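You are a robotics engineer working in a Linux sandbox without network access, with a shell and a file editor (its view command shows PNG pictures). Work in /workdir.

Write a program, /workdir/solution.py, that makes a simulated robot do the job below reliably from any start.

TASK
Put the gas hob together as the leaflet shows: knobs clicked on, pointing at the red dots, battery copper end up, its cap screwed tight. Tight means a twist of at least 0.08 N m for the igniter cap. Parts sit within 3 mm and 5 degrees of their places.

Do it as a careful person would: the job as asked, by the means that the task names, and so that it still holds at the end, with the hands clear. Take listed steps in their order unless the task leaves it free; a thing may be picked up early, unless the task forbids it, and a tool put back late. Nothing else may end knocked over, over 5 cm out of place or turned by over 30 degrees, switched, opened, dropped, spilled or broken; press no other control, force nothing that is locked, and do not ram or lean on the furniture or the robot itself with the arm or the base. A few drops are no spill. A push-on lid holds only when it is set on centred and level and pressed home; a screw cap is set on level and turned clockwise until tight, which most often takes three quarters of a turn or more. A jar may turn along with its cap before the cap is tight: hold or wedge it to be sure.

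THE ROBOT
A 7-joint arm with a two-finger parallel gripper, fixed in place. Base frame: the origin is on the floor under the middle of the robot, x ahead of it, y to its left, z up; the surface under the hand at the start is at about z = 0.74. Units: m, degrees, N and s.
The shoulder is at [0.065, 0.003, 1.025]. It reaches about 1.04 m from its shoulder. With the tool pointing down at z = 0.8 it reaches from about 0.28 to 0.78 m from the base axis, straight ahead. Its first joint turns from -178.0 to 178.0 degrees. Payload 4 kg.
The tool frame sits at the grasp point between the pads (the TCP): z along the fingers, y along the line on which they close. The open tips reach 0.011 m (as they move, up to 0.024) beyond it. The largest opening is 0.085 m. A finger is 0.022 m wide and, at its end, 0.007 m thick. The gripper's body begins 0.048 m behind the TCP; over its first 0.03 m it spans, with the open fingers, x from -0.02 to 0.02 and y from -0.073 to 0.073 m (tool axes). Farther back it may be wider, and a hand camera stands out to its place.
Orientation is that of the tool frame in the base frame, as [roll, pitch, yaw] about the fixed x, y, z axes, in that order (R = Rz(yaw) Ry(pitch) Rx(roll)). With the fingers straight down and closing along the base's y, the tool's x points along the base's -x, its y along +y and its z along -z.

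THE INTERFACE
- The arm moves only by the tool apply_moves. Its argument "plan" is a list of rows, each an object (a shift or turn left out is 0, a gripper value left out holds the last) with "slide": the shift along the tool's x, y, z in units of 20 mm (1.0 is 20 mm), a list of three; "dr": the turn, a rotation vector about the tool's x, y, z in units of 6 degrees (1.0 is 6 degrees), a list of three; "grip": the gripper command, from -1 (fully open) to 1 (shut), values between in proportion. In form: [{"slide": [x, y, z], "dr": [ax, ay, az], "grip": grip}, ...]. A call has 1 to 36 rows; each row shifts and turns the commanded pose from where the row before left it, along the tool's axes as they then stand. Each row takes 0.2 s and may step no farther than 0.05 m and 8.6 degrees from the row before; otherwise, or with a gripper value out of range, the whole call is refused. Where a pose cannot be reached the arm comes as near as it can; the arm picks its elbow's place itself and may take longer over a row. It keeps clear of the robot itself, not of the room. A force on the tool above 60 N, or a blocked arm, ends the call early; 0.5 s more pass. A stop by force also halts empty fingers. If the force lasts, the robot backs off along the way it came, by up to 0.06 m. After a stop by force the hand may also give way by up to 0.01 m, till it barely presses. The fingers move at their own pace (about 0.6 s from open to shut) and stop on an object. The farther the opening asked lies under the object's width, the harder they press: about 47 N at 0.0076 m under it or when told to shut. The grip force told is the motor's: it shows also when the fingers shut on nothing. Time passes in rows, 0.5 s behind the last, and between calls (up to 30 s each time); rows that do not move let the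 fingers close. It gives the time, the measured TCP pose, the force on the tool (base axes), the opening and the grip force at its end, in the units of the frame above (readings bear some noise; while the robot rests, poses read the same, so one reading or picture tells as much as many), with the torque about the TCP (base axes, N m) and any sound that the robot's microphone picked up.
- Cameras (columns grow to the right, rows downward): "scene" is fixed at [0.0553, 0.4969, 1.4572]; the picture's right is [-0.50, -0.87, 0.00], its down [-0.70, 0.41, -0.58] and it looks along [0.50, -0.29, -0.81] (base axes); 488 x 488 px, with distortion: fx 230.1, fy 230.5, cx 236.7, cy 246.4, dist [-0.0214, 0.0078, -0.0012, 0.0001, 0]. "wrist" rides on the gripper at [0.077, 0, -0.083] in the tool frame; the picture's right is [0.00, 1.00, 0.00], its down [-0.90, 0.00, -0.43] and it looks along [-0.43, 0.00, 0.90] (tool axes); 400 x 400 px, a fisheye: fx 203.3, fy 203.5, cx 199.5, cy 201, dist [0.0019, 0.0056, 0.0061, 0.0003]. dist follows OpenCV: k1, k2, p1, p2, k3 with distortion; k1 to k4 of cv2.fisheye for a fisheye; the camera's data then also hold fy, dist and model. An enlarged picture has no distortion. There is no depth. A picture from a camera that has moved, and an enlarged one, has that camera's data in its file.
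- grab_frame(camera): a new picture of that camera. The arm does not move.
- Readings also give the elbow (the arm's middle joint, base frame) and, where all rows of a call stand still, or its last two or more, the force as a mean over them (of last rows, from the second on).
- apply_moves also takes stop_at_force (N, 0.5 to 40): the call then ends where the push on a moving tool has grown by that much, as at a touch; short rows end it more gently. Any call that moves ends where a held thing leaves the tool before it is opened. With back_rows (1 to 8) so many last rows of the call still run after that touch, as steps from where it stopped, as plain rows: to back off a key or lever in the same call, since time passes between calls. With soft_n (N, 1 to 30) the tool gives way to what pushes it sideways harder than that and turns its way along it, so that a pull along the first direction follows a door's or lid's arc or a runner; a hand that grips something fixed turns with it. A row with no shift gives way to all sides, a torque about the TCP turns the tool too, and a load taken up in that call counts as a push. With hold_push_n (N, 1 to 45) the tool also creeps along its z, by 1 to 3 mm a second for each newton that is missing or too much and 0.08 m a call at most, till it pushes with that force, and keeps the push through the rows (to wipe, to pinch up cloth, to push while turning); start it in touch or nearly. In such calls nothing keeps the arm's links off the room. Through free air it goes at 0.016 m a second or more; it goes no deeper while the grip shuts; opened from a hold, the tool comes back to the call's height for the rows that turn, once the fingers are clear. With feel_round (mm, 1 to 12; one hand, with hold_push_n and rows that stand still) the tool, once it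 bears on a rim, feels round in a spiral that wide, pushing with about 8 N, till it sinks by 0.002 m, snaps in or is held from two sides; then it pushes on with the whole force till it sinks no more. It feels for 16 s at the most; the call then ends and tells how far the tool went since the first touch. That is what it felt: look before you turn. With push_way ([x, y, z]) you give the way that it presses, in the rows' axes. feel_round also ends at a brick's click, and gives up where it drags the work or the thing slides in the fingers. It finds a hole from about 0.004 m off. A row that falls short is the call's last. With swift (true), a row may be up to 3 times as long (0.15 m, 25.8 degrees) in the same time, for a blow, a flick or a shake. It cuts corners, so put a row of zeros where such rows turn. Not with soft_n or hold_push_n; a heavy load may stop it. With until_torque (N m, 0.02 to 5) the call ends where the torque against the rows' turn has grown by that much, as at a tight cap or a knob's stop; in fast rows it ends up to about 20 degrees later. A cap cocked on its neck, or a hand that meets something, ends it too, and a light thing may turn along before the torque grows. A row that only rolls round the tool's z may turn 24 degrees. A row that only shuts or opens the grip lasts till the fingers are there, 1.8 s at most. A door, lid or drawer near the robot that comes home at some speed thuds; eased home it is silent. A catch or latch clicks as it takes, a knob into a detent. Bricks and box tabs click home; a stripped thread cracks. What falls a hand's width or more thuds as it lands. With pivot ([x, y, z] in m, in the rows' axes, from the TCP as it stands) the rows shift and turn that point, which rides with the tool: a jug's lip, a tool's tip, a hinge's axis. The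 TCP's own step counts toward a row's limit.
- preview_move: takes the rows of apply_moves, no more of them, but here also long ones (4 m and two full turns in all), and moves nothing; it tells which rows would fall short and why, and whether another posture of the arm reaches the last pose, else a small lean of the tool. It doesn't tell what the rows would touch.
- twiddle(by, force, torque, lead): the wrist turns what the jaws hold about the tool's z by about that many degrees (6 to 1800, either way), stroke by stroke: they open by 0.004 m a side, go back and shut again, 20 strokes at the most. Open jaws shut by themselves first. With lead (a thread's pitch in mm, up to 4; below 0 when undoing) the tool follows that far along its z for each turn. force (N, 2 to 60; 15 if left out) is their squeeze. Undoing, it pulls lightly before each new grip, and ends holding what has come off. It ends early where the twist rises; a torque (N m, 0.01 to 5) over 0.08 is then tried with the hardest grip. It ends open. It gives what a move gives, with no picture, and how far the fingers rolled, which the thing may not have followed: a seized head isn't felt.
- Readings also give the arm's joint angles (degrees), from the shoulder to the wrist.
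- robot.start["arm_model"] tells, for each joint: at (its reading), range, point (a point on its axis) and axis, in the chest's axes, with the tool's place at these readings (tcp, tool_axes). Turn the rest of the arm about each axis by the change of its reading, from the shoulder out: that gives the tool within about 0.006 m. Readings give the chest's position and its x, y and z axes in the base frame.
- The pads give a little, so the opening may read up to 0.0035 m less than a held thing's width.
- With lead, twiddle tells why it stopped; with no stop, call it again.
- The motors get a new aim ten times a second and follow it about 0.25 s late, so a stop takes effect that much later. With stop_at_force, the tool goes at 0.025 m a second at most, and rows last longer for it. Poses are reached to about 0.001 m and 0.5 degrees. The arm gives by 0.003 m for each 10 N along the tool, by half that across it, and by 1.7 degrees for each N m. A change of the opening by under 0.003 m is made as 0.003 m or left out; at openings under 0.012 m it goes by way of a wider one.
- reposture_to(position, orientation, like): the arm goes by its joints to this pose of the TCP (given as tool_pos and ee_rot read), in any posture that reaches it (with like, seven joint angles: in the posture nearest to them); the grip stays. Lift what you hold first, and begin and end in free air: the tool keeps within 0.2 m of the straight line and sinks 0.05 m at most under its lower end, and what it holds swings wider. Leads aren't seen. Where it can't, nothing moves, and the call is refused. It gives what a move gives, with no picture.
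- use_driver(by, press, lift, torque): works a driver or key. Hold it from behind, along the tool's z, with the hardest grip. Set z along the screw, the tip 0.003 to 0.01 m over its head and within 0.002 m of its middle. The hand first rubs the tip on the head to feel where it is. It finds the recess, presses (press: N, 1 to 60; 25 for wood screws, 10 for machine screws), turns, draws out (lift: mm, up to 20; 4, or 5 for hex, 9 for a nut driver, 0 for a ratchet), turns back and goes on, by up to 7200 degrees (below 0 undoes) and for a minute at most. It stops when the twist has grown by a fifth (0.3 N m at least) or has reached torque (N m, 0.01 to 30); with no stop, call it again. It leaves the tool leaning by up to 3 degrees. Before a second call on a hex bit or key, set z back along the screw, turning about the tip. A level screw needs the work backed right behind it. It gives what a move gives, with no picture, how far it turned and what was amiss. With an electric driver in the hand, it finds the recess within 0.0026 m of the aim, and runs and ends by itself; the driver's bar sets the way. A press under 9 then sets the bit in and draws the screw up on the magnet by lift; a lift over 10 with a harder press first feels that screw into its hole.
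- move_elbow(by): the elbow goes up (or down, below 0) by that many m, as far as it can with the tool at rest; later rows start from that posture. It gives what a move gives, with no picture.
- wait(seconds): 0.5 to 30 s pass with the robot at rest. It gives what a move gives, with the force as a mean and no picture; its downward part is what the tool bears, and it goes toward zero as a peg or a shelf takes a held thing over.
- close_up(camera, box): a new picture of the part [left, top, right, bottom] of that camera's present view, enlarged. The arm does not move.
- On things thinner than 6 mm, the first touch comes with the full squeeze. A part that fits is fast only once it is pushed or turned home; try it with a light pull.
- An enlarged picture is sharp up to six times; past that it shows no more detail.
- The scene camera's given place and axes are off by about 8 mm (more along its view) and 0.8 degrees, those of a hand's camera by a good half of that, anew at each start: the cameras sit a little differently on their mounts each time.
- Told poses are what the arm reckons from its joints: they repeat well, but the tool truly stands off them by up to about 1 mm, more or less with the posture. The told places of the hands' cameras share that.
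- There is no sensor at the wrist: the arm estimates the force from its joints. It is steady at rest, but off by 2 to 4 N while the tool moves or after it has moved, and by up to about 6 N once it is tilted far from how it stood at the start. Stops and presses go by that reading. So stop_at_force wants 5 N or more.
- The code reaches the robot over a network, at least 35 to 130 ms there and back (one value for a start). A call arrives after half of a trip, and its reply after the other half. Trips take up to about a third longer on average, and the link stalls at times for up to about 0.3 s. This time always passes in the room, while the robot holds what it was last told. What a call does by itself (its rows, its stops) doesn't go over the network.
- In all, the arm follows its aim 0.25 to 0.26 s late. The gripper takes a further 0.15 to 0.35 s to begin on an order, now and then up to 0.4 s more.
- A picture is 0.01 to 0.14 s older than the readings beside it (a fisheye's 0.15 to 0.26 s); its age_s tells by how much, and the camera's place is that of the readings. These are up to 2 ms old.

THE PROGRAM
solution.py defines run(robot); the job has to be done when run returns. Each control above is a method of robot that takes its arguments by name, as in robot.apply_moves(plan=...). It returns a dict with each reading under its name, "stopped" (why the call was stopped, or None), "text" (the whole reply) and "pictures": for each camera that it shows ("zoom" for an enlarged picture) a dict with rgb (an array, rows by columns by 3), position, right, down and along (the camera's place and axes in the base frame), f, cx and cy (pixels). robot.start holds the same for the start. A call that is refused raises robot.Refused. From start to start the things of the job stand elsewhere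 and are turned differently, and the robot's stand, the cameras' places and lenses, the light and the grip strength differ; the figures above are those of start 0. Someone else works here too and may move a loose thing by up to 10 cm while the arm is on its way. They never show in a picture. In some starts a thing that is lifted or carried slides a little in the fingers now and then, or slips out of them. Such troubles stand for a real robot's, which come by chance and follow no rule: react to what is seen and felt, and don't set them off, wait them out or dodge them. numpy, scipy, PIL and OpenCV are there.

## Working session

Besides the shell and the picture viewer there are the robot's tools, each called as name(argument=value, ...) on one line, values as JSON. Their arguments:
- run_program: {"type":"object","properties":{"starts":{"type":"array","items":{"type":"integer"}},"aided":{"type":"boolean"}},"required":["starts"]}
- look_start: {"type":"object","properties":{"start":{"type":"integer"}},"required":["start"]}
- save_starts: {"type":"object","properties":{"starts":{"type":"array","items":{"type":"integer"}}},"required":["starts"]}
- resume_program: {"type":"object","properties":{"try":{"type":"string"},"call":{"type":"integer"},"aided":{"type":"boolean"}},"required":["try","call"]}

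Start 0 reads:
time_s: 0.0
tool_pos: [0.4571, -0.0541, 1.0924]
ee_rot: [-179.9, 0.1, 179.9]
ft_force: [0.0, 0.0, 0.0]
moment: [0.0, 0.0, 0.0]
gripper_width: 0.0851
grasp_force: 0.0
joint angles: [119.9, -42.3, 78.8, 85.9, 42.4, 100.5, 144.6]
elbow: [0.208, -0.236, 1.34]
chest position: [-0.0001, -0.0001, 1.0249]
chest axes: [[1.0, 0.0004, 0.0], [-0.0004, 1.0, 0.0], [0.0, 0.0, 1.0]]
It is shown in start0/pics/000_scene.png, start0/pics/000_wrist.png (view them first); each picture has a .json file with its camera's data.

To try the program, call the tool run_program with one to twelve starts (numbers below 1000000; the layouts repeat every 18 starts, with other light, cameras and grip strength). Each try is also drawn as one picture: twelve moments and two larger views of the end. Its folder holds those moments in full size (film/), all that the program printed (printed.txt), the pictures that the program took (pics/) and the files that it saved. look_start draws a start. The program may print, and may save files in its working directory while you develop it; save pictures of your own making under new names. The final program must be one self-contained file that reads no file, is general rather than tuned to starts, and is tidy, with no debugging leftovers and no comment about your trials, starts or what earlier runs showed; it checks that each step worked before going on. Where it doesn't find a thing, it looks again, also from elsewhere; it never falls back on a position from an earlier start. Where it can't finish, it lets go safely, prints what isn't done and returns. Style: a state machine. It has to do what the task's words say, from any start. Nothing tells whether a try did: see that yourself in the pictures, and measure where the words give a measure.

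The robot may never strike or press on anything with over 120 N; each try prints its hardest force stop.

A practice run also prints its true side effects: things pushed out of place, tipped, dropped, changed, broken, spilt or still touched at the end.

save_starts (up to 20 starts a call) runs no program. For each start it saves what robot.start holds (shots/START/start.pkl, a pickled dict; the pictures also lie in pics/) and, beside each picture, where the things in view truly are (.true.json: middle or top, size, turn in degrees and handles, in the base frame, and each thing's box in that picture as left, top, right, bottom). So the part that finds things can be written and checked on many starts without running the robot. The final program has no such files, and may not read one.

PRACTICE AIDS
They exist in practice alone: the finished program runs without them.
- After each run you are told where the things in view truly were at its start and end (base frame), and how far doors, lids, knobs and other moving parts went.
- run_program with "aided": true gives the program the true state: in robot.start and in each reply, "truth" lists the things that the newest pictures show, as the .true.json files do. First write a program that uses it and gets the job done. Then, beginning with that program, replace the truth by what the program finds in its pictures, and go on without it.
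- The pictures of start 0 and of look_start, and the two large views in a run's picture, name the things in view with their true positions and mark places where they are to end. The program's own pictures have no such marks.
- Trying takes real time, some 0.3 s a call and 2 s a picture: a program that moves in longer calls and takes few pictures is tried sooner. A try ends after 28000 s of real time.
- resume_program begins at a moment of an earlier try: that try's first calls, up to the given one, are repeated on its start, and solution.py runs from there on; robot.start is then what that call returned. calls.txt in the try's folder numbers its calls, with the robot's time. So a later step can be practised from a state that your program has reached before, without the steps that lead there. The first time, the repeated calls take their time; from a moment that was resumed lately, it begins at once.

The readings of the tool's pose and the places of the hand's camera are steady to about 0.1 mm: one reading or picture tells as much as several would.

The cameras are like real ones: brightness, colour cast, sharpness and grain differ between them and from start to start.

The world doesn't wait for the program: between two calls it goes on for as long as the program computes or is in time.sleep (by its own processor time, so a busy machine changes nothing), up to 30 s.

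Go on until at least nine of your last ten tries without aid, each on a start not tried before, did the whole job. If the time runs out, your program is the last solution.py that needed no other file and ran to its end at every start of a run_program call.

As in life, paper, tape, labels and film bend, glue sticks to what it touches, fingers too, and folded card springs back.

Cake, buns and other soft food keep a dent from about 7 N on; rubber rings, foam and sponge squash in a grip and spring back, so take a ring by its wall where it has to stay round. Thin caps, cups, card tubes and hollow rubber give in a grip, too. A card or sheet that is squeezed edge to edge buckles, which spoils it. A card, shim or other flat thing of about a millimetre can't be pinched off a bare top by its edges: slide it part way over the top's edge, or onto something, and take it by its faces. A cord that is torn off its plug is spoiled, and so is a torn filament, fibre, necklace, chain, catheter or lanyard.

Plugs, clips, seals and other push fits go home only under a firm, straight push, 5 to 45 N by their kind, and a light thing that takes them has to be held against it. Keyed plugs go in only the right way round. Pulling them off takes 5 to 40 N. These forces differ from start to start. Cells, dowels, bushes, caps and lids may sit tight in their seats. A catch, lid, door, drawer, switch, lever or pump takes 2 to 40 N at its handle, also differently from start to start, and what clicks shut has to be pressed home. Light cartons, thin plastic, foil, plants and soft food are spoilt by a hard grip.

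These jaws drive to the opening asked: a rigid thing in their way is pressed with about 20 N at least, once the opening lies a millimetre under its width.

```bash
cd /workdir; ls -laR . | head -50; cat start0/pics/*.json; nproc; free -g; python3 -c "import cv2, scipy, numpy; print(cv2.__version__, scipy.__version__, numpy.__version__)"
```

```text
.:
total 16
drwxr-xr-x  4 agent agent 4096 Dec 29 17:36 .
drwxr-xr-x 22 root  root  4096 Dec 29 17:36 ..
drwxr-xr-x  2 agent agent 4096 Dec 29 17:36 pics
drwxr-xr-x  3 agent agent 4096 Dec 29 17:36 start0

./pics:
total 8
drwxr-xr-x 2 agent agent 4096 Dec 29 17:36 .
drwxr-xr-x 4 agent agent 4096 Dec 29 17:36 ..

./start0:
total 12
drwxr-xr-x 3 agent agent 4096 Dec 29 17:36 .
drwxr-xr-x 4 agent agent 4096 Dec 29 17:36 ..
drwxr-xr-x 2 agent agent 4096 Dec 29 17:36 pics

./start0/pics:
total 632
drwxr-xr-x 2 agent agent   4096 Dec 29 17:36 .
drwxr-xr-x 3 agent agent   4096 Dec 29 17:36 ..
-rw-r--r-- 1 agent agent    276 Jan  1  1970 000_scene.json
-rw-r--r-- 1 agent agent 353334 Jan  1  1970 000_scene.png
-rw-r--r-- 1 agent agent    272 Jan  1  1970 000_wrist.json
-rw-r--r-- 1 agent agent 273616 Jan  1  1970 000_wrist.png
{"position": [0.0553, 0.4969, 1.4572], "right": [-0.5016, -0.8651, 0.0], "down": [-0.7042, 0.4083, -0.5808], "along": [0.5025, -0.2913, -0.814], "f": 230.1, "cx": 236.7, "cy": 246.4, "fy": 230.5, "dist": [-0.0214, 0.0078, -0.0012, 0.0001, 0], "model": "radial", "age_s": 0.08}{"position": [0.3807, -0.0539, 1.1753], "right": [0.0005, 1.0, -0.0012], "down": [0.9018, 0.0001, 0.4323], "along": [0.4323, -0.0013, -0.9018], "f": 203.3, "cx": 199.5, "cy": 201.0, "fy": 203.5, "dist": [0.0019, 0.0056, 0.0061, 0.0003], "model": "fisheye", "age_s": 0.242}2
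               total        used        free      shared  buff/cache   available
Mem:               3           0           3           0           0           3
Swap:              0           0           0
4.12.0 1.16.1 2.3.5
```

View /workdir/start0/pics/000_scene.png

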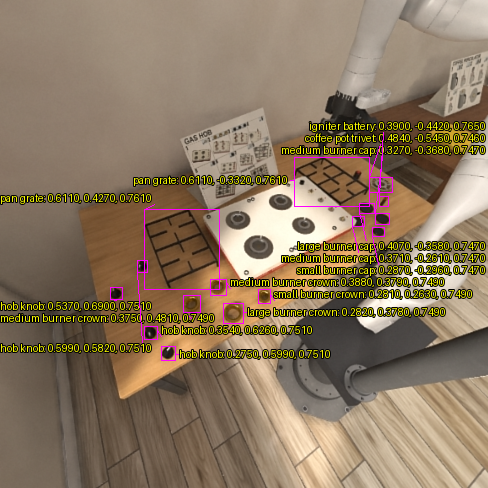

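View /workdir/start0/pics/000_wrist.png

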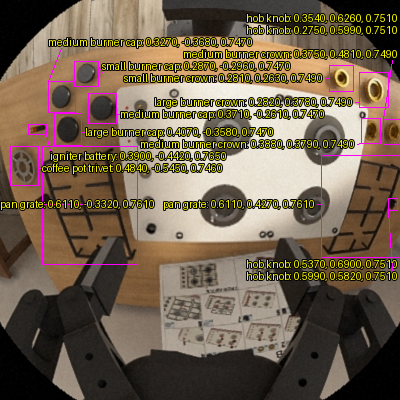

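save_starts(starts=[0,1,2,3,4,5,6,7,8,9,10,11,12,13,14,15,16,17])

```text
shots/0: start.pkl, pics/000_scene.true.json, pics/000_wrist.true.json
shots/1: start.pkl, pics/000_scene.true.json, pics/000_wrist.true.json
shots/2: start.pkl, pics/000_scene.true.json, pics/000_wrist.true.json
shots/3: start.pkl, pics/000_scene.true.json, pics/000_wrist.true.json
shots/4: start.pkl, pics/000_scene.true.json, pics/000_wrist.true.json
shots/5: start.pkl, pics/000_scene.true.json, pics/000_wrist.true.json
shots/6: start.pkl, pics/000_scene.true.json, pics/000_wrist.true.json
shots/7: start.pkl, pics/000_scene.true.json, pics/000_wrist.true.json
shots/8: start.pkl, pics/000_scene.true.json, pics/000_wrist.true.json
shots/9: start.pkl, pics/000_scene.true.json, pics/000_wrist.true.json
shots/10: start.pkl, pics/000_scene.true.json, pics/000_wrist.true.json
shots/11: start.pkl, pics/000_scene.true.json, pics/000_wrist.true.json
shots/12: start.pkl, pics/000_scene.true.json, pics/000_wrist.true.json
shots/13: start.pkl, pics/000_scene.true.json, pics/000_wrist.true.json
shots/14: start.pkl, pics/000_scene.true.json, pics/000_wrist.true.json
shots/15: start.pkl, pics/000_scene.true.json, pics/000_wrist.true.json
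shots/16: start.pkl, pics/000_scene.true.json, pics/000_wrist.true.json
shots/17: start.pkl, pics/000_scene.true.json, pics/000_wrist.true.json
```

look_start(start=1)

```text
time_s: 0.0
tool_pos: [0.4365, -0.1452, 1.1203]
ee_rot: [180.0, 0.0, 180.0]
ft_force: [0.0, 0.0, 0.0]
moment: [0.0, 0.0, 0.0]
gripper_width: 0.0852
grasp_force: 0.0
joint angles: [3.0, 12.8, 32.0, 79.8, -6.7, 89.3, -151.6]
elbow: [0.157, -0.0009, 1.4341]
chest position: [0.0001, 0.0002, 1.0247]
chest axes: [[1.0, 0.0004, 0.0], [-0.0004, 1.0, 0.0], [0.0, 0.0, 1.0]]
pictures: runs/002_start1/pics/000_scene.png, runs/002_start1/pics/000_wrist.png
```

```bash
cd /workdir; cat shots/0/pics/000_scene.true.json; echo; cat shots/0/pics/000_wrist.true.json; echo; ls shots/0/pics; python3 -c "
import pickle
d=pickle.load(open('shots/0/start.pkl','rb'))
for k,v in d.items():
    if k!='pictures': print(k, v)
for k,v in d['pictures'].items():
    print(k,{a:b for a,b in v.items() if a!='rgb'})
"
```

```text
{"time_s": 0.0, "things": [{"name": "large burner crown", "centre": [0.282, 0.378, 0.749], "size": [0.06, 0.06, 0.019], "yaw": 8.0, "tilt": 0, "foot_top_z": [0.74, 0.759], "box": [223, 303, 243, 323]}, {"name": "large burner cap", "centre": [0.407, -0.358, 0.747], "size": [0.062, 0.062, 0.014], "yaw": -2.0, "tilt": 0, "foot_top_z": [0.74, 0.754], "box": [359, 203, 374, 213]}, {"name": "medium burner crown", "centre": [0.375, 0.481, 0.749], "size": [0.052, 0.052, 0.019], "yaw": 31.0, "tilt": 0, "foot_top_z": [0.74, 0.759], "box": [183, 295, 200, 312]}, {"name": "medium burner cap", "centre": [0.371, -0.261, 0.747], "size": [0.054, 0.054, 0.014], "yaw": 2.0, "tilt": 0, "foot_top_z": [0.74, 0.754], "box": [352, 216, 364, 226]}, {"name": "small burner crown", "centre": [0.281, 0.263, 0.749], "size": [0.042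, 0.042, 0.019], "yaw": -128.0, "tilt": 0, "foot_top_z": [0.74, 0.759], "box": [258, 289, 270, 303]}, {"name": "small burner cap", "centre": [0.287, -0.296, 0.747], "size": [0.044, 0.044, 0.014], "yaw": -7.0, "tilt": 0, "foot_top_z": [0.74, 0.754], "box": [372, 227, 384, 236]}, {"name": "medium burner crown", "centre": [0.388, 0.379, 0.749], "size": [0.052, 0.052, 0.019], "yaw": -96.0, "tilt": 0, "foot_top_z": [0.74, 0.759], "box": [210, 279, 226, 295]}, {"name": "medium burner cap", "centre": [0.327, -0.368, 0.747], "size": [0.054, 0.054, 0.014], "yaw": -99.0, "tilt": 0, "foot_top_z": [0.74, 0.754], "box": [375, 213, 389, 224]}, {"name": "pan grate", "centre": [0.611, 0.427, 0.761], "size": [0.19, 0.29, 0.042], "yaw": -92.0, "tilt": 0, "foot_top_z": [0.74, 0.782], "box": [144, 209, 219, 289]}, {"name": "pan grate", "centre": [0.611, -0.332, 0.761], "size": [0.19, 0.29, 0.042], "yaw": -87.0, "tilt": 0, "foot_top_z": [0.74, 0.782], "box": [294, 157, 369, 206]}, {"name": "coffee pot trivet", "centre": [0.484, -0.545, 0.746], "size": [0.1, 0.1, 0.012], "yaw": -70.0, "tilt": 0, "foot_top_z": [0.74, 0.752], "box": [369, 177, 392, 192]}, {"name": "igniter battery", "centre": [0.39, -0.442, 0.765], "size": [0.014, 0.014, 0.05], "yaw": 93.0, "tilt": 0, "foot_top_z": [0.74, 0.79], "box": [379, 196, 388, 206]}, {"name": "hob knob", "centre": [0.275, 0.599, 0.751], "size": [0.034, 0.034, 0.023], "yaw": -63.0, "tilt": 0, "foot_top_z": [0.74, 0.763], "box": [161, 346, 175, 360]}, {"name": "hob knob", "centre": [0.354, 0.626, 0.751], "size": [0.034, 0.034, 0.023], "yaw": -180.0, "tilt": 0, "foot_top_z": [0.74, 0.763], "box": [144, 326, 157, 339]}, {"name": "hob knob", "centre": [0.537, 0.69, 0.751], "size": [0.034, 0.034, 0.023], "yaw": -9.0, "tilt": 0, "foot_top_z": [0.74, 0.763], "box":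 [110, 287, 122, 299]}, {"name": "hob knob", "centre": [0.599, 0.582, 0.751], "size": [0.034, 0.034, 0.023], "yaw": 147.0, "tilt": 0, "foot_top_z": [0.74, 0.763], "box": [137, 260, 147, 272]}]}
{"time_s": 0.0, "things": [{"name": "large burner crown", "centre": [0.282, 0.378, 0.749], "size": [0.06, 0.06, 0.019], "yaw": 8.0, "tilt": 0, "foot_top_z": [0.74, 0.759], "box": [359, 72, 388, 107]}, {"name": "large burner cap", "centre": [0.407, -0.358, 0.747], "size": [0.062, 0.062, 0.014], "yaw": -2.0, "tilt": 0, "foot_top_z": [0.74, 0.754], "box": [54, 113, 81, 145]}, {"name": "medium burner crown", "centre": [0.375, 0.481, 0.749], "size": [0.052, 0.052, 0.019], "yaw": 31.0, "tilt": 0, "foot_top_z": [0.74, 0.759], "box": [383, 119, 402, 144]}, {"name": "medium burner cap", "centre": [0.371, -0.261, 0.747], "size": [0.054, 0.054, 0.014], "yaw": 2.0, "tilt": 0, "foot_top_z": [0.74, 0.754], "box": [88, 93, 116, 123]}, {"name": "small burner crown", "centre": [0.281, 0.263, 0.749], "size": [0.042, 0.042, 0.019], "yaw": -128.0, "tilt": 0, "foot_top_z": [0.74, 0.759], "box": [329, 65, 353, 91]}, {"name": "small burner cap", "centre": [0.287, -0.296, 0.747], "size": [0.044, 0.044, 0.014], "yaw": -7.0, "tilt": 0, "foot_top_z": [0.74, 0.754], "box": [74, 61, 98, 86]}, {"name": "medium burner crown", "centre": [0.388, 0.379, 0.749], "size": [0.052, 0.052, 0.019], "yaw": -96.0, "tilt": 0, "foot_top_z": [0.74, 0.759], "box": [361, 118, 380, 143]}, {"name": "medium burner cap", "centre": [0.327, -0.368, 0.747], "size": [0.054, 0.054, 0.014], "yaw": -99.0, "tilt": 0, "foot_top_z": [0.74, 0.754], "box": [48, 81, 75, 112]}, {"name": "pan grate", "centre": [0.611, 0.427, 0.761], "size": [0.19, 0.29, 0.042], "yaw": -92.0, "tilt": 0, "foot_top_z": [0.74, 0.782], "box": [321, 155, 401, 257]}, {"name":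 "pan grate", "centre": [0.611, -0.332, 0.761], "size": [0.19, 0.29, 0.042], "yaw": -87.0, "tilt": 0, "foot_top_z": [0.74, 0.782], "box": [42, 146, 137, 264]}, {"name": "coffee pot trivet", "centre": [0.484, -0.545, 0.746], "size": [0.1, 0.1, 0.012], "yaw": -70.0, "tilt": 0, "foot_top_z": [0.74, 0.752], "box": [10, 146, 38, 185]}, {"name": "igniter battery", "centre": [0.39, -0.442, 0.765], "size": [0.014, 0.014, 0.05], "yaw": 93.0, "tilt": 0, "foot_top_z": [0.74, 0.79], "box": [28, 124, 46, 134]}, {"name": "hob knob", "centre": [0.275, 0.599, 0.751], "size": [0.034, 0.034, 0.023], "yaw": -63.0, "tilt": 0, "foot_top_z": [0.74, 0.763], "box": [410, 97, 427, 117]}, {"name": "hob knob", "centre": [0.354, 0.626, 0.751], "size": [0.034, 0.034, 0.023], "yaw": -180.0, "tilt": 0, "foot_top_z": [0.74, 0.763], "box": [411, 125, 425, 141]}, {"name": "hob knob", "centre": [0.537, 0.69, 0.751], "size": [0.034, 0.034, 0.023], "yaw": -9.0, "tilt": 0, "foot_top_z": [0.74, 0.763], "box": [408, 181, 418, 193]}, {"name": "hob knob", "centre": [0.599, 0.582, 0.751], "size": [0.034, 0.034, 0.023], "yaw": 147.0, "tilt": 0, "foot_top_z": [0.74, 0.763], "box": [388, 198, 397, 210]}]}
000_scene.json
000_scene.png
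000_scene.true.json
000_wrist.json
000_wrist.png
000_wrist.true.json
stopped None
text time_s: 0.0
tool_pos: [0.4571, -0.0541, 1.0924]
ee_rot: [-179.9, 0.1, 179.9]
ft_force: [0.0, 0.0, 0.0]
moment: [0.0, 0.0, 0.0]
gripper_width: 0.0851
grasp_force: 0.0
joint angles: [119.9, -42.3, 78.8, 85.9, 42.4, 100.5, 144.6]
elbow: [0.208, -0.236, 1.34]
chest position: [-0.0001, -0.0001, 1.0249]
chest axes: [[1.0, 0.0004, 0.0], [-0.0004, 1.0, 0.0], [0.0, 0.0, 1.0]]
time_s 0.0
tool_pos [0.4571, -0.0541, 1.0924]
ee_rot [-179.9, 0.1, 179.9]
ft_force [0.0, 0.0, 0.0]
moment [0.0, 0.0, 0.0]
gripper_width 0.0851
grasp_force 0.0
joint angles [119.9, -42.3, 78.8, 85.9, 42.4, 100.5, 144.6]
elbow [0.208, -0.236, 1.34]
chest position [-0.0001, -0.0001, 1.0249]
chest axes [[1.0, 0.0004, 0.0], [-0.0004, 1.0, 0.0], [0.0, 0.0, 1.0]]
arm_model {'at': [119.88, -42.34, 78.84, 85.88, 42.38, 100.48, 144.56], 'range': [[-175.0, 175.0], [-126.0, 126.0], [-175.0, 175.0], [2.0, 145.0], [-175.0, 175.0], [-117.0, 117.0], [-175.0, 175.0]], 'point': [[0.06, 0.0, -0.1284], [0.0647, 0.0027, 0.0], [0.1408, -0.117, 0.1555], [0.208, -0.2365, 0.3152], [0.3717, -0.1144, 0.3576], [0.4565, -0.054, 0.377], [0.4568, -0.0541, 0.2095]], 'axis': [[0.0, 0.0, 1.0], [-0.8671, -0.4982, 0.0], [-0.3355, 0.584, -0.7392], [-0.5291, 0.5324, 0.6608], [-0.8015, -0.5693, -0.1831], [-0.5787, 0.8155, -0.0025], [-0.0024, 0.0013, 1.0]], 'slides': [False, False, False, False, False, False, False], 'tcp': [0.4571, -0.0542, 0.0675], 'tool_axes': [[-1.0, 0.0014, -0.0024], [0.0014, 1.0, -0.0013], [0.0024, -0.0013, -1.0]]}
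scene {'position': array([0.0553, 0.4969, 1.4572]), 'right': array([-0.5016, -0.8651,  0.    ]), 'down': array([-0.7042,  0.4083, -0.5808]), 'along': array([ 0.5025, -0.2913, -0.814 ]), 'f': 230.1, 'cx': 236.7, 'cy': 246.4, 'fy': 230.5, 'dist': array([-0.0214,  0.0078, -0.0012,  0.0001,  0.    ]), 'model': 'radial', 'age_s': 0.08}
wrist {'position': array([ 0.3807, -0.0539,  1.1753]), 'right': array([ 5.0e-04,  1.0e+00, -1.2e-03]), 'down': array([9.018e-01, 1.000e-04, 4.323e-01]), 'along': array([ 0.4323, -0.0013, -0.9018]), 'f': 203.3, 'cx': 199.5, 'cy': 201.0, 'fy': 203.5, 'dist': array([0.0019, 0.0056, 0.0061, 0.0003]), 'model': 'fisheye', 'age_s': 0.242}
```

View /workdir/runs/002_start1/pics/000_scene.png

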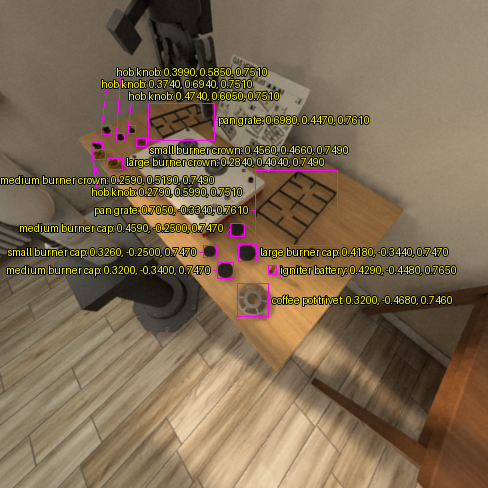

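```bash
cd /workdir; mkdir -p tmp; cat > tmp/sheet.py <<'E'
import pickle, numpy as np, cv2, json
for cam in ['scene','wrist']:
  for part in range(3):
    ims=[]
    for s in range(part*6,part*6+6):
        d=pickle.load(open(f'shots/{s}/start.pkl','rb'))
        im=d['pictures'][cam]['rgb'][:,:,::-1].copy()
        im=cv2.resize(im,(600,600),interpolation=cv2.INTER_CUBIC)
        cv2.putText(im,str(s),(5,20),0,0.7,(0,255,255),2)
        ims.append(im)
    cv2.imwrite(f'tmp/sheet_{cam}{part}.png',np.vstack([np.hstack(ims[:3]),np.hstack(ims[3:])]))
for s in range(18):
    d=pickle.load(open(f'shots/{s}/start.pkl','rb'))
    print(s,d['tool_pos'],d['ee_rot'],d['joint angles'],d['pictures']['scene']['position'],d['pictures']['scene']['rgb'].shape,d['pictures']['scene']['f'],d['pictures']['wrist']['rgb'].shape,d['pictures']['wrist']['f'],d['pictures']['wrist']['model'], d['chest position'])
    T={}
    for c in ['scene','wrist']:
        for t in json.load(open(f'shots/{s}/pics/000_{c}.true.json'))['things']:
            T[(t['name'],tuple(t['centre']))]=t
    print('   ', '; '.join(f"{k[0].replace('burner ','').replace('hob ','')} {k[1][0]},{k[1][1]}"+(f" y{t['yaw']} z{k[1][2]}" if 'grate' in k[0] or 'batt' in k[0] else '') for k,t in sorted(T.items())))
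E
python3 tmp/sheet.py
```

```text
0 [0.4571, -0.0541, 1.0924] [-179.9, 0.1, 179.9] [119.9, -42.3, 78.8, 85.9, 42.4, 100.5, 144.6] [0.0553 0.4969 1.4572] (488, 488, 3) 230.1 (400, 400, 3) 203.3 fisheye [-0.0001, -0.0001, 1.0249]
    coffee pot trivet 0.484,-0.545; knob 0.275,0.599; knob 0.354,0.626; knob 0.537,0.69; knob 0.599,0.582; igniter battery 0.39,-0.442 y93.0 z0.765; large cap 0.407,-0.358; large crown 0.282,0.378; medium cap 0.327,-0.368; medium cap 0.371,-0.261; medium crown 0.375,0.481; medium crown 0.388,0.379; pan grate 0.611,-0.332 y-87.0 z0.761; pan grate 0.611,0.427 y-92.0 z0.761; small cap 0.287,-0.296; small crown 0.281,0.263
1 [0.4365, -0.1452, 1.1203] [180.0, 0.0, 180.0] [3.0, 12.8, 32.0, 79.8, -6.7, 89.3, -151.6] [ 0.2232 -0.4966  1.2964] (488, 488, 3) 170.5 (400, 400, 3) 203.3 fisheye [0.0001, 0.0002, 1.0247]
    coffee pot trivet 0.32,-0.468; knob 0.279,0.599; knob 0.374,0.694; knob 0.399,0.585; knob 0.474,0.605; igniter battery 0.429,-0.448 y-2.0 z0.765; large cap 0.418,-0.344; large crown 0.284,0.404; medium cap 0.32,-0.34; medium cap 0.459,-0.25; medium crown 0.259,0.519; medium crown 0.43,0.363; pan grate 0.698,0.447 y-99.0 z0.761; pan grate 0.705,-0.334 y-85.0 z0.761; small cap 0.326,-0.25; small crown 0.456,0.466
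2 [0.4599, -0.0187, 1.1054] [-180.0, 0.1, 180.0] [124.9, -40.9, 79.3, 83.8, 41.2, 101.6, 141.1] [ 0.2242 -0.6455  1.4572] (488, 488, 3) 227.9 (400, 400, 3) 203.3 fisheye [-0.0001, 0.0, 1.0248]
    coffee pot trivet 0.333,-0.568; knob 0.285,0.58; knob 0.355,0.545; knob 0.4,0.489; knob 0.528,0.628; igniter battery 0.509,-0.504 y121.0 z0.765; large cap 0.367,-0.44; large crown 0.275,0.228; medium cap 0.272,-0.398; medium cap 0.346,-0.296; medium crown 0.263,0.428; medium crown 0.341,0.371; pan grate 0.618,0.435 y-89.0 z0.761; pan grate 0.627,-0.378 y-88.0 z0.761; small cap 0.292,-0.205; small crown 0.27,0.319
3 [0.1361, 0.4338, 1.0873] [179.9, 0.1, -179.9] [80.9, 17.5, 1.5, 77.8, -0.4, 84.6, 100.6] [0.2232 0.4978 1.456 ] (488, 488, 3) 206.1 (400, 400, 3) 203.3 fisheye [0.0001, -0.0001, 1.025]
    coffee pot trivet 0.241,-0.403; knob 0.217,0.636; knob 0.354,0.673; knob 0.377,0.538; knob 0.547,0.689; igniter battery 0.499,-0.473 y-72.0 z0.765; large cap 0.352,-0.336; large crown 0.226,0.419; medium cap 0.252,-0.274; medium cap 0.345,-0.253; medium crown 0.237,0.541; medium crown 0.317,0.428; pan grate 0.599,-0.292 y-98.0 z0.761; pan grate 0.646,0.503 y-80.0 z0.761; small cap 0.236,-0.17; small crown 0.221,0.214
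4 [0.446, -0.1118, 1.1055] [-180.0, 0.0, -179.9] [-2.1, 12.0, 18.4, 82.3, -3.8, 86.2, -159.6] [ 0.0541 -0.6456  1.4582] (488, 488, 3) 212.3 (400, 400, 3) 203.3 fisheye [0.0001, 0.0001, 1.0247]
    coffee pot trivet 0.27,-0.608; knob 0.294,0.515; knob 0.342,0.417; knob 0.351,0.508; knob 0.382,0.635; igniter battery 0.418,-0.546 y170.0 z0.765; large cap 0.366,-0.446; large crown 0.223,0.271; medium cap 0.263,-0.436; medium cap 0.295,-0.335; medium crown 0.224,0.386; medium crown 0.372,0.338; pan grate 0.572,0.372 y-88.0 z0.761; pan grate 0.588,-0.394 y-95.0 z0.761; small cap 0.231,-0.222; small crown 0.589,0.533
5 [0.5037, -0.2027, 1.0255] [-180.0, 0.0, -179.9] [-1.4, 28.1, 38.2, 78.3, -17.2, 79.4, -140.5] [ 0.2237 -0.4966  1.4565] (488, 488, 3) 241.5 (400, 400, 3) 203.3 fisheye [0.0, 0.0, 1.0248]
    coffee pot trivet 0.344,-0.538; knob 0.318,0.496; knob 0.333,0.556; knob 0.418,0.647; knob 0.663,0.628; igniter battery 0.5,-0.515 y-106.0 z0.765; large cap 0.404,-0.385; large crown 0.371,0.39; medium cap 0.305,-0.38; medium cap 0.405,-0.263; medium crown 0.28,0.102; medium crown 0.286,0.345; pan grate 0.613,0.463 y-80.0 z0.761; pan grate 0.637,-0.367 y-90.0 z0.761; small cap 0.301,-0.296; small crown 0.291,0.251
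6 [0.3244, 0.3258, 1.0189] [180.0, 0.0, 180.0] [49.8, 16.8, -1.2, 91.6, 0.4, 71.6, 128.8] [ 0.2232 -0.4971  1.4562] (488, 488, 3) 186.0 (400, 400, 3) 203.3 fisheye [-0.0001, 0.0001, 1.025]
    coffee pot trivet 0.371,-0.611; knob 0.345,0.446; knob 0.357,0.504; knob 0.43,0.559; knob 0.596,0.498; igniter battery 0.544,-0.665 y-6.0 z0.765; large cap 0.445,-0.41; large crown 0.358,0.338; medium cap 0.355,-0.416; medium cap 0.451,-0.312; medium crown 0.333,0.237; medium crown 0.419,0.632; pan grate 0.644,-0.419 y-92.0 z0.761; pan grate 0.806,0.377 y-87.0 z0.761; small cap 0.342,-0.214; small crown 0.54,0.339
7 [0.4667, 0.2785, 1.0614] [180.0, 0.0, -180.0] [26.5, 26.1, -13.0, 70.5, 5.7, 83.9, 141.2] [ 0.2226 -0.4976  1.4558] (488, 488, 3) 170.5 (400, 400, 3) 203.3 fisheye [-0.0001, 0.0001, 1.0248]
    coffee pot trivet 0.335,-0.69; knob 0.27,0.352; knob 0.393,0.539; knob 0.407,0.21; knob 0.414,0.302; igniter cap 0.506,-0.681; large cap 0.414,-0.517; large crown 0.438,0.412; medium cap 0.278,-0.457; medium cap 0.407,-0.43; medium crown 0.327,0.241; medium crown 0.339,0.468; pan grate 0.641,-0.487 y-83.0 z0.761; pan grate 0.65,0.366 y166.0 z0.761; small cap 0.242,-0.367; small crown 0.225,0.075
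8 [0.3632, 0.2818, 1.0846] [180.0, 0.0, -180.0] [37.2, 14.3, -7.3, 82.9, 1.8, 82.9, 135.5] [ 0.2243 -0.4964  1.4569] (488, 488, 3) 211.6 (400, 400, 3) 203.3 fisheye [0.0001, 0.0001, 1.0249]
    coffee pot trivet 0.31,-0.518; knob 0.3,0.67; knob 0.343,0.584; knob 0.424,0.686; knob 0.478,0.59; igniter battery 0.51,-0.521 y45.0 z0.765; large cap 0.417,-0.356; large crown 0.284,0.141; medium cap 0.296,-0.406; medium cap 0.372,-0.267; medium crown 0.369,0.428; medium crown 0.449,0.473; pan grate 0.637,-0.35 y-94.0 z0.761; pan grate 0.701,0.517 y-9.0 z0.761; small cap 0.273,-0.252; small crown 0.277,0.303
9 [0.5317, -0.0473, 1.0248] [-180.0, 0.0, -179.9] [16.1, 25.5, 34.4, 81.3, -14.4, 77.6, -161.2] [0.2225 0.4954 1.4567] (488, 488, 3) 192.3 (400, 400, 3) 203.3 fisheye [-0.0, -0.0001, 1.0248]
    coffee pot trivet 0.41,-0.585; knob 0.388,0.421; knob 0.485,0.449; knob 0.498,0.521; knob 0.536,0.582; igniter battery 0.539,-0.655 y130.0 z0.765; large cap 0.444,-0.457; large crown 0.33,0.255; medium cap 0.355,-0.447; medium cap 0.452,-0.349; medium crown 0.427,0.582; medium crown 0.437,0.259; pan grate 0.68,-0.455 y-71.0 z0.761; pan grate 0.684,0.325 y-89.0 z0.761; small cap 0.326,-0.287; small crown 0.403,0.501
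10 [0.4155, -0.1312, 1.1111] [180.0, -0.1, -180.0] [5.3, 9.2, 31.4, 85.5, -4.7, 86.7, -154.0] [ 0.0545 -0.6453  1.4576] (488, 488, 3) 244.8 (400, 400, 3) 203.3 fisheye [-0.0, -0.0, 1.0247]
    coffee pot trivet 0.356,-0.646; knob 0.378,0.548; knob 0.394,0.371; knob 0.467,0.405; knob 0.567,0.527; igniter battery 0.422,-0.52 y124.0 z0.765; large cap 0.37,-0.46; large crown 0.338,0.28; medium cap 0.292,-0.435; medium cap 0.427,-0.357; medium crown 0.305,0.425; medium crown 0.485,0.475; pan grate 0.627,-0.442 y-90.0 z0.761; pan grate 0.657,0.324 y-87.0 z0.761; small cap 0.285,-0.332; small crown 0.3,0.179
11 [0.5264, -0.1359, 1.0134] [180.0, 0.0, -180.0] [9.8, 29.1, 42.9, 80.5, -19.8, 78.0, -146.4] [0.0546 0.6456 1.4575] (488, 488, 3) 221.4 (400, 400, 3) 203.3 fisheye [0.0001, 0.0001, 1.0248]
    coffee pot trivet 0.316,-0.531; knob 0.274,0.535; knob 0.3,0.622; knob 0.32,0.686; knob 0.517,0.655; igniter battery 0.576,-0.502 y-22.0 z0.765; large cap 0.38,-0.32; large crown 0.238,0.444; medium cap 0.256,-0.363; medium cap 0.386,-0.211; medium crown 0.228,0.27; medium crown 0.328,0.408; pan grate 0.57,0.496 y-80.0 z0.761; pan grate 0.644,-0.295 y-83.0 z0.761; small cap 0.256,-0.211; small crown 0.364,0.526
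12 [0.2079, 0.3135, 1.1047] [-180.0, 0.0, -180.0] [64.4, 4.6, -0.1, 90.9, 0.0, 84.5, 115.5] [ 0.2235 -0.6443  1.4576] (488, 488, 3) 205.6 (400, 400, 3) 203.3 fisheye [0.0001, -0.0001, 1.0248]
    coffee pot trivet 0.342,-0.53; knob 0.304,0.402; knob 0.376,0.372; knob 0.405,0.499; knob 0.479,0.361; igniter battery 0.523,-0.605 y16.0 z0.765; large cap 0.456,-0.412; large crown 0.44,0.607; medium cap 0.275,-0.266; medium cap 0.405,-0.322; medium crown 0.286,0.128; medium crown 0.344,0.613; pan grate 0.677,-0.417 y-72.0 z0.761; pan grate 0.714,0.481 y-153.0 z0.761; small cap 0.28,-0.384; small crown 0.305,0.537
13 [0.278, 0.3834, 1.0643] [-180.0, 0.0, -180.0] [57.9, 18.2, -3.3, 81.1, 1.1, 80.7, 118.8] [ 0.402  -0.6443  1.4572] (488, 488, 3) 184.9 (400, 400, 3) 203.3 fisheye [0.0001, -0.0001, 1.0246]
    coffee pot trivet 0.335,-0.594; knob 0.307,0.576; knob 0.371,0.543; knob 0.382,0.445; knob 0.493,0.599; igniter battery 0.512,-0.512 y-151.0 z0.765; large cap 0.385,-0.422; large crown 0.276,0.198; medium cap 0.293,-0.402; medium cap 0.47,-0.321; medium crown 0.377,0.321; medium crown 0.391,0.616; pan grate 0.584,0.384 y-93.0 z0.761; pan grate 0.677,-0.378 y-85.0 z0.761; small cap 0.359,-0.296; small crown 0.283,0.308
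14 [0.4214, 0.1838, 1.075] [180.0, 0.0, 180.0] [2.3, 15.9, -32.8, 85.2, 8.6, 81.4, 144.6] [0.0561 0.4972 1.2977] (488, 488, 3) 193.0 (400, 400, 3) 203.3 fisheye [-0.0001, -0.0, 1.0249]
    coffee pot trivet 0.422,-0.547; knob 0.328,0.579; knob 0.444,0.61; knob 0.511,0.384; knob 0.599,0.625; igniter battery 0.548,-0.489 y1.0 z0.765; large cap 0.455,-0.376; large crown 0.361,0.668; medium cap 0.335,-0.335; medium cap 0.413,-0.292; medium crown 0.352,0.421; medium crown 0.437,0.409; pan grate 0.665,-0.337 y-91.0 z0.761; pan grate 0.74,0.459 y-90.0 z0.761; small cap 0.337,-0.205; small crown 0.336,0.214
15 [0.5343, 0.0215, 1.0166] [180.0, 0.1, 180.0] [-30.7, 35.5, -59.1, 80.0, 30.3, 81.2, 152.0] [0.0538 0.6451 1.4573] (488, 488, 3) 225.6 (400, 400, 3) 203.3 fisheye [-0.0, 0.0001, 1.0249]
    coffee pot trivet 0.35,-0.544; knob 0.274,0.468; knob 0.339,0.534; knob 0.457,0.459; knob 0.503,0.592; igniter battery 0.43,-0.441 y-179.0 z0.765; large cap 0.395,-0.36; large crown 0.353,0.416; medium cap 0.313,-0.378; medium cap 0.408,-0.275; medium crown 0.534,0.391; medium crown 0.545,0.488; pan grate 0.605,-0.34 y-90.0 z0.761; pan grate 0.738,0.49 y-163.0 z0.761; small cap 0.312,-0.292; small crown 0.327,0.64
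16 [0.4409, -0.1311, 1.0935] [-179.9, 0.0, 180.0] [-0.5, 12.5, 24.2, 84.4, -5.1, 84.2, -155.4] [ 0.0544 -0.6445  1.458 ] (488, 488, 3) 250.3 (400, 400, 3) 203.3 fisheye [0.0, -0.0001, 1.0249]
    coffee pot trivet 0.399,-0.523; knob 0.412,0.433; knob 0.438,0.603; knob 0.483,0.463; knob 0.529,0.542; igniter battery 0.476,-0.622 y147.0 z0.765; large cap 0.458,-0.387; large crown 0.33,0.325; medium cap 0.329,-0.178; medium cap 0.367,-0.377; medium crown 0.339,0.009; medium crown 0.431,0.314; pan grate 0.665,-0.397 y-91.0 z0.761; pan grate 0.689,0.371 y-89.0 z0.761; small cap 0.458,-0.298; small crown 0.331,0.583
17 [0.3275, -0.2822, 1.0346] [179.9, -0.1, -180.0] [-46.5, 12.1, 0.3, 94.9, -0.1, 73.0, -133.2] [0.4008 0.4943 1.457 ] (488, 488, 3) 212.9 (400, 400, 3) 203.3 fisheye [0.0001, 0.0001, 1.0247]
    coffee pot trivet 0.271,-0.8; knob 0.331,0.337; knob 0.361,0.251; knob 0.373,0.451; knob 0.614,0.407; igniter battery 0.446,-0.805 y127.0 z0.765; large cap 0.354,-0.647; large crown 0.239,-0.147; medium cap 0.256,-0.653; medium cap 0.354,-0.516; medium crown 0.287,0.193; medium crown 0.458,0.434; pan grate 0.555,0.18 y-89.0 z0.761; pan grate 0.581,-0.633 y-97.0 z0.761; small cap 0.224,-0.552; small crown 0.461,0.33
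```

View /workdir/tmp/sheet_scene0.png

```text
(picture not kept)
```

View /workdir/tmp/sheet_wrist0.png

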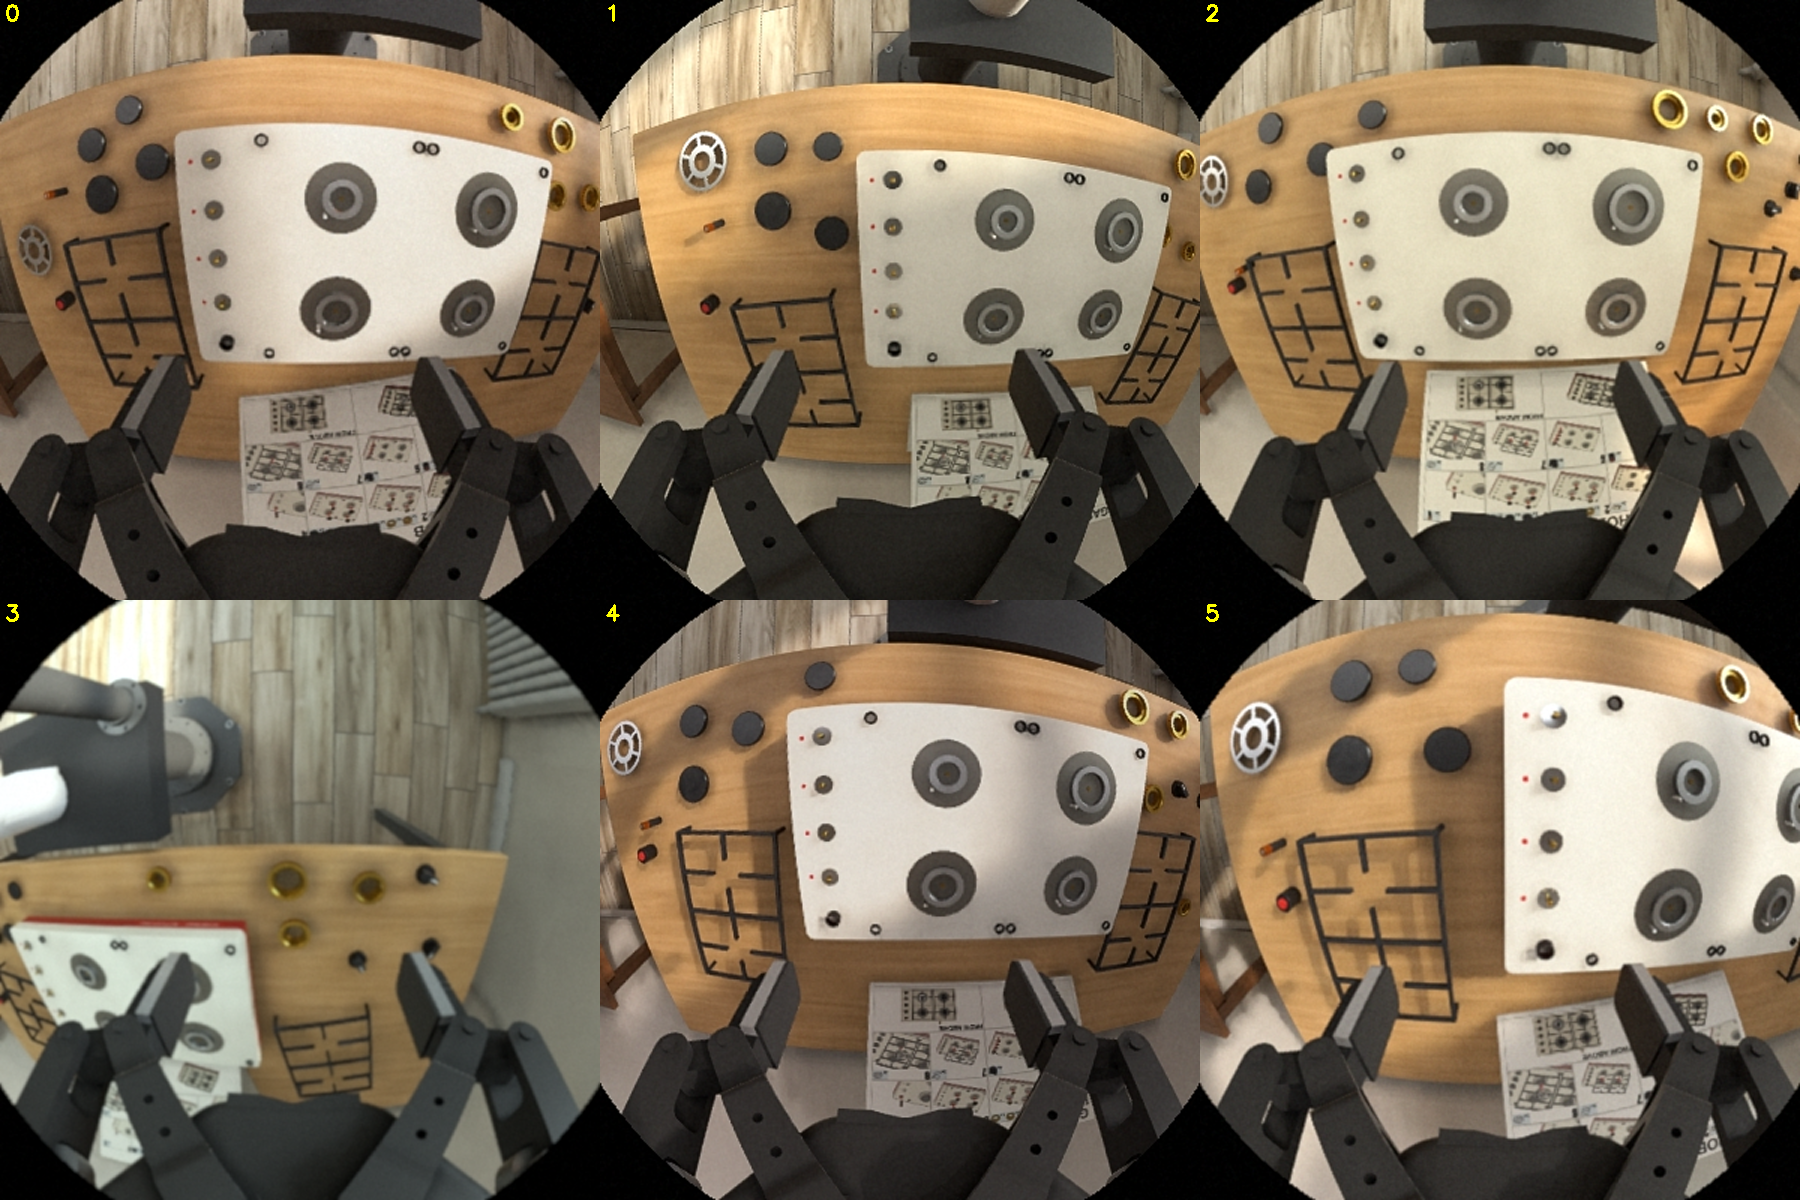

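```bash
cd /workdir; cat > solution.py <<'E'
import numpy as np, cv2, pickle
from scipy.spatial.transform import Rotation as Rot
def run(robot):
    st=robot.start
    print(st.get('truth'))
    r=robot.close_up(camera='scene',box=[175,100,285,215])
    print(r['text'])
    print({k:v for k,v in r['pictures']['zoom'].items() if k!='rgb'}, r['pictures']['zoom']['rgb'].shape)
    r=robot.close_up(camera='wrist',box=[150,250,300,360])
    print(r['text'])
    print({k:v for k,v in r['pictures']['zoom'].items() if k!='rgb'}, r['pictures']['zoom']['rgb'].shape)
    r=robot.apply_moves(plan=[{'slide':[-1,1,0],'dr':[0,1,0],'grip':-1}]*4)
    print(r['text']); print(r.keys(), r['pictures'].keys())
    r=robot.grab_frame(camera='wrist')
    print(r['text']); print(r.keys(), r['pictures'].keys())
    r=robot.preview_move(plan=[{'slide':[-1,1,0],'dr':[0,1,0],'grip':-1}]*4)
    print(r)
E
```

```text
(no output)
```

run_program(starts=[0], aided=true)

```text
start 0: the program ran to its end; ended at 3 s after 5 calls; force stops 0; side effects: none; picture: runs/003_start0/film.png
truly, at the start (base frame, m): large burner crown middle [0.282, 0.378, 0.749], turned 8.0 degrees; large burner cap middle [0.407, -0.358, 0.747], turned -2.0 degrees; medium burner crown middle [0.375, 0.481, 0.749], turned 31.0 degrees; medium burner cap middle [0.371, -0.261, 0.747], turned 2.0 degrees; small burner crown middle [0.281, 0.263, 0.749], turned -128.0 degrees; small burner cap middle [0.287, -0.296, 0.747], turned -7.0 degrees; medium burner crown middle [0.388, 0.379, 0.749], turned -96.0 degrees; medium burner cap middle [0.327, -0.368, 0.747], turned -99.0 degrees; pan grate middle [0.611, 0.427, 0.761], turned -92.0 degrees; pan grate middle [0.611, -0.332, 0.761],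 turned -87.0 degrees; coffee pot trivet middle [0.484, -0.545, 0.746], turned -70.0 degrees; igniter battery middle [0.39, -0.442, 0.765], turned 93.0 degrees; hob knob middle [0.275, 0.599, 0.751], turned -63.0 degrees; hob knob middle [0.354, 0.626, 0.751], turned -180.0 degrees; hob knob middle [0.537, 0.69, 0.751], turned -9.0 degrees; hob knob middle [0.599, 0.582, 0.751], turned 147.0 degrees
truly, at the end (base frame, m): large burner crown middle [0.282, 0.378, 0.749], turned 8.0 degrees; large burner cap middle [0.407, -0.358, 0.747], turned -2.0 degrees; medium burner crown middle [0.375, 0.481, 0.749], turned 31.0 degrees; medium burner cap middle [0.371, -0.261, 0.747], turned 2.0 degrees; small burner crown middle [0.281, 0.263, 0.749], turned -128.0 degrees; small burner cap middle [0.287, -0.296, 0.747], turned -7.0 degrees; medium burner crown middle [0.388, 0.379, 0.749], turned -96.0 degrees; medium burner cap middle [0.327, -0.368, 0.747], turned -99.0 degrees; pan grate middle [0.611, 0.427, 0.761], turned -92.0 degrees; pan grate middle [0.611, -0.332, 0.761], turned -87.0 degrees; coffee pot trivet middle [0.484, -0.545, 0.746], turned -70.0 degrees; igniter battery middle [0.39, -0.442, 0.765], turned 93.0 degrees; hob knob middle [0.275, 0.599, 0.751], turned -63.0 degrees; hob knob middle [0.354, 0.626, 0.751], turned -180.0 degrees; hob knob middle [0.537, 0.69, 0.751], turned -9.0 degrees; hob knob middle [0.599, 0.582, 0.751], turned 147.0 degrees
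, 2, 3, 4 (row 1: joint 1, 6, 7 at its end (1 is at the shoulder); short by 0.026 m and 6.0 degrees; no clear posture reaches the last pose from here)', 'truth': [{'name': 'large burner crown', 'centre': [0.282, 0.378, 0.749], 'size': [0.06, 0.06, 0.019], 'yaw': 8.0, 'tilt': 0, 'foot_top_z': [0.74, 0.759]}, {'name': 'large burner cap', 'centre': [0.407, -0.358, 0.747], 'size': [0.062, 0.062, 0.014], 'yaw': -2.0, 'tilt': 0, 'foot_top_z': [0.74, 0.754]}, {'name': 'medium burner crown', 'centre': [0.375, 0.481, 0.749], 'size': [0.052, 0.052, 0.019], 'yaw': 31.0, 'tilt': 0, 'foot_top_z': [0.74, 0.759]}, {'name': 'medium burner cap', 'centre': [0.371, -0.261, 0.747], 'size': [0.054, 0.054, 0.014], 'yaw': 2.0, 'tilt': 0, 'foot_top_z': [0.74, 0.754]}, {'name': 'small burner crown', 'centre': [0.281, 0.263, 0.749], 'size': [0.042, 0.042, 0.019], 'yaw': -128.0, 'tilt': 0, 'foot_top_z': [0.74, 0.759]}, {'name': 'small burner cap', 'centre': [0.287, -0.296, 0.747], 'size': [0.044, 0.044, 0.014], 'yaw': -7.0, 'tilt': 0, 'foot_top_z': [0.74, 0.754]}, {'name': 'medium burner crown', 'centre': [0.388, 0.379, 0.749], 'size': [0.052, 0.052, 0.019], 'yaw': -96.0, 'tilt': 0, 'foot_top_z': [0.74, 0.759]}, {'name': 'medium burner cap', 'centre': [0.327, -0.368, 0.747], 'size': [0.054, 0.054, 0.014], 'yaw': -99.0, 'tilt': 0, 'foot_top_z': [0.74, 0.754]}, {'name': 'pan grate', 'centre': [0.611, 0.427, 0.761], 'size': [0.19, 0.29, 0.042], 'yaw': -92.0, 'tilt': 0, 'foot_top_z': [0.74, 0.782]}, {'name': 'pan grate', 'centre': [0.611, -0.332, 0.761], 'size': [0.19, 0.29, 0.042], 'yaw': -87.0, 'tilt': 0, 'foot_top_z': [0.74, 0.782]}, {'name': 'coffee pot trivet', 'centre': [0.484, -0.545, 0.746], 'size': [0.1, 0.1, 0.012], 'yaw': -70.0, 'tilt': 0, 'foot_top_z': [0.74, 0.752]}, {'name': 'igniter battery',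 'centre': [0.39, -0.442, 0.765], 'size': [0.014, 0.014, 0.05], 'yaw': 93.0, 'tilt': 0, 'foot_top_z': [0.74, 0.79]}, {'name': 'hob knob', 'centre': [0.275, 0.599, 0.751], 'size': [0.034, 0.034, 0.023], 'yaw': -63.0, 'tilt': 0, 'foot_top_z': [0.74, 0.763]}, {'name': 'hob knob', 'centre': [0.354, 0.626, 0.751], 'size': [0.034, 0.034, 0.023], 'yaw': -180.0, 'tilt': 0, 'foot_top_z': [0.74, 0.763]}, {'name': 'hob knob', 'centre': [0.537, 0.69, 0.751], 'size': [0.034, 0.034, 0.023], 'yaw': -9.0, 'tilt': 0, 'foot_top_z': [0.74, 0.763]}, {'name': 'hob knob', 'centre': [0.599, 0.582, 0.751], 'size': [0.034, 0.034, 0.023], 'yaw': 147.0, 'tilt': 0, 'foot_top_z': [0.74, 0.763]}], 'pictures': {}}
```

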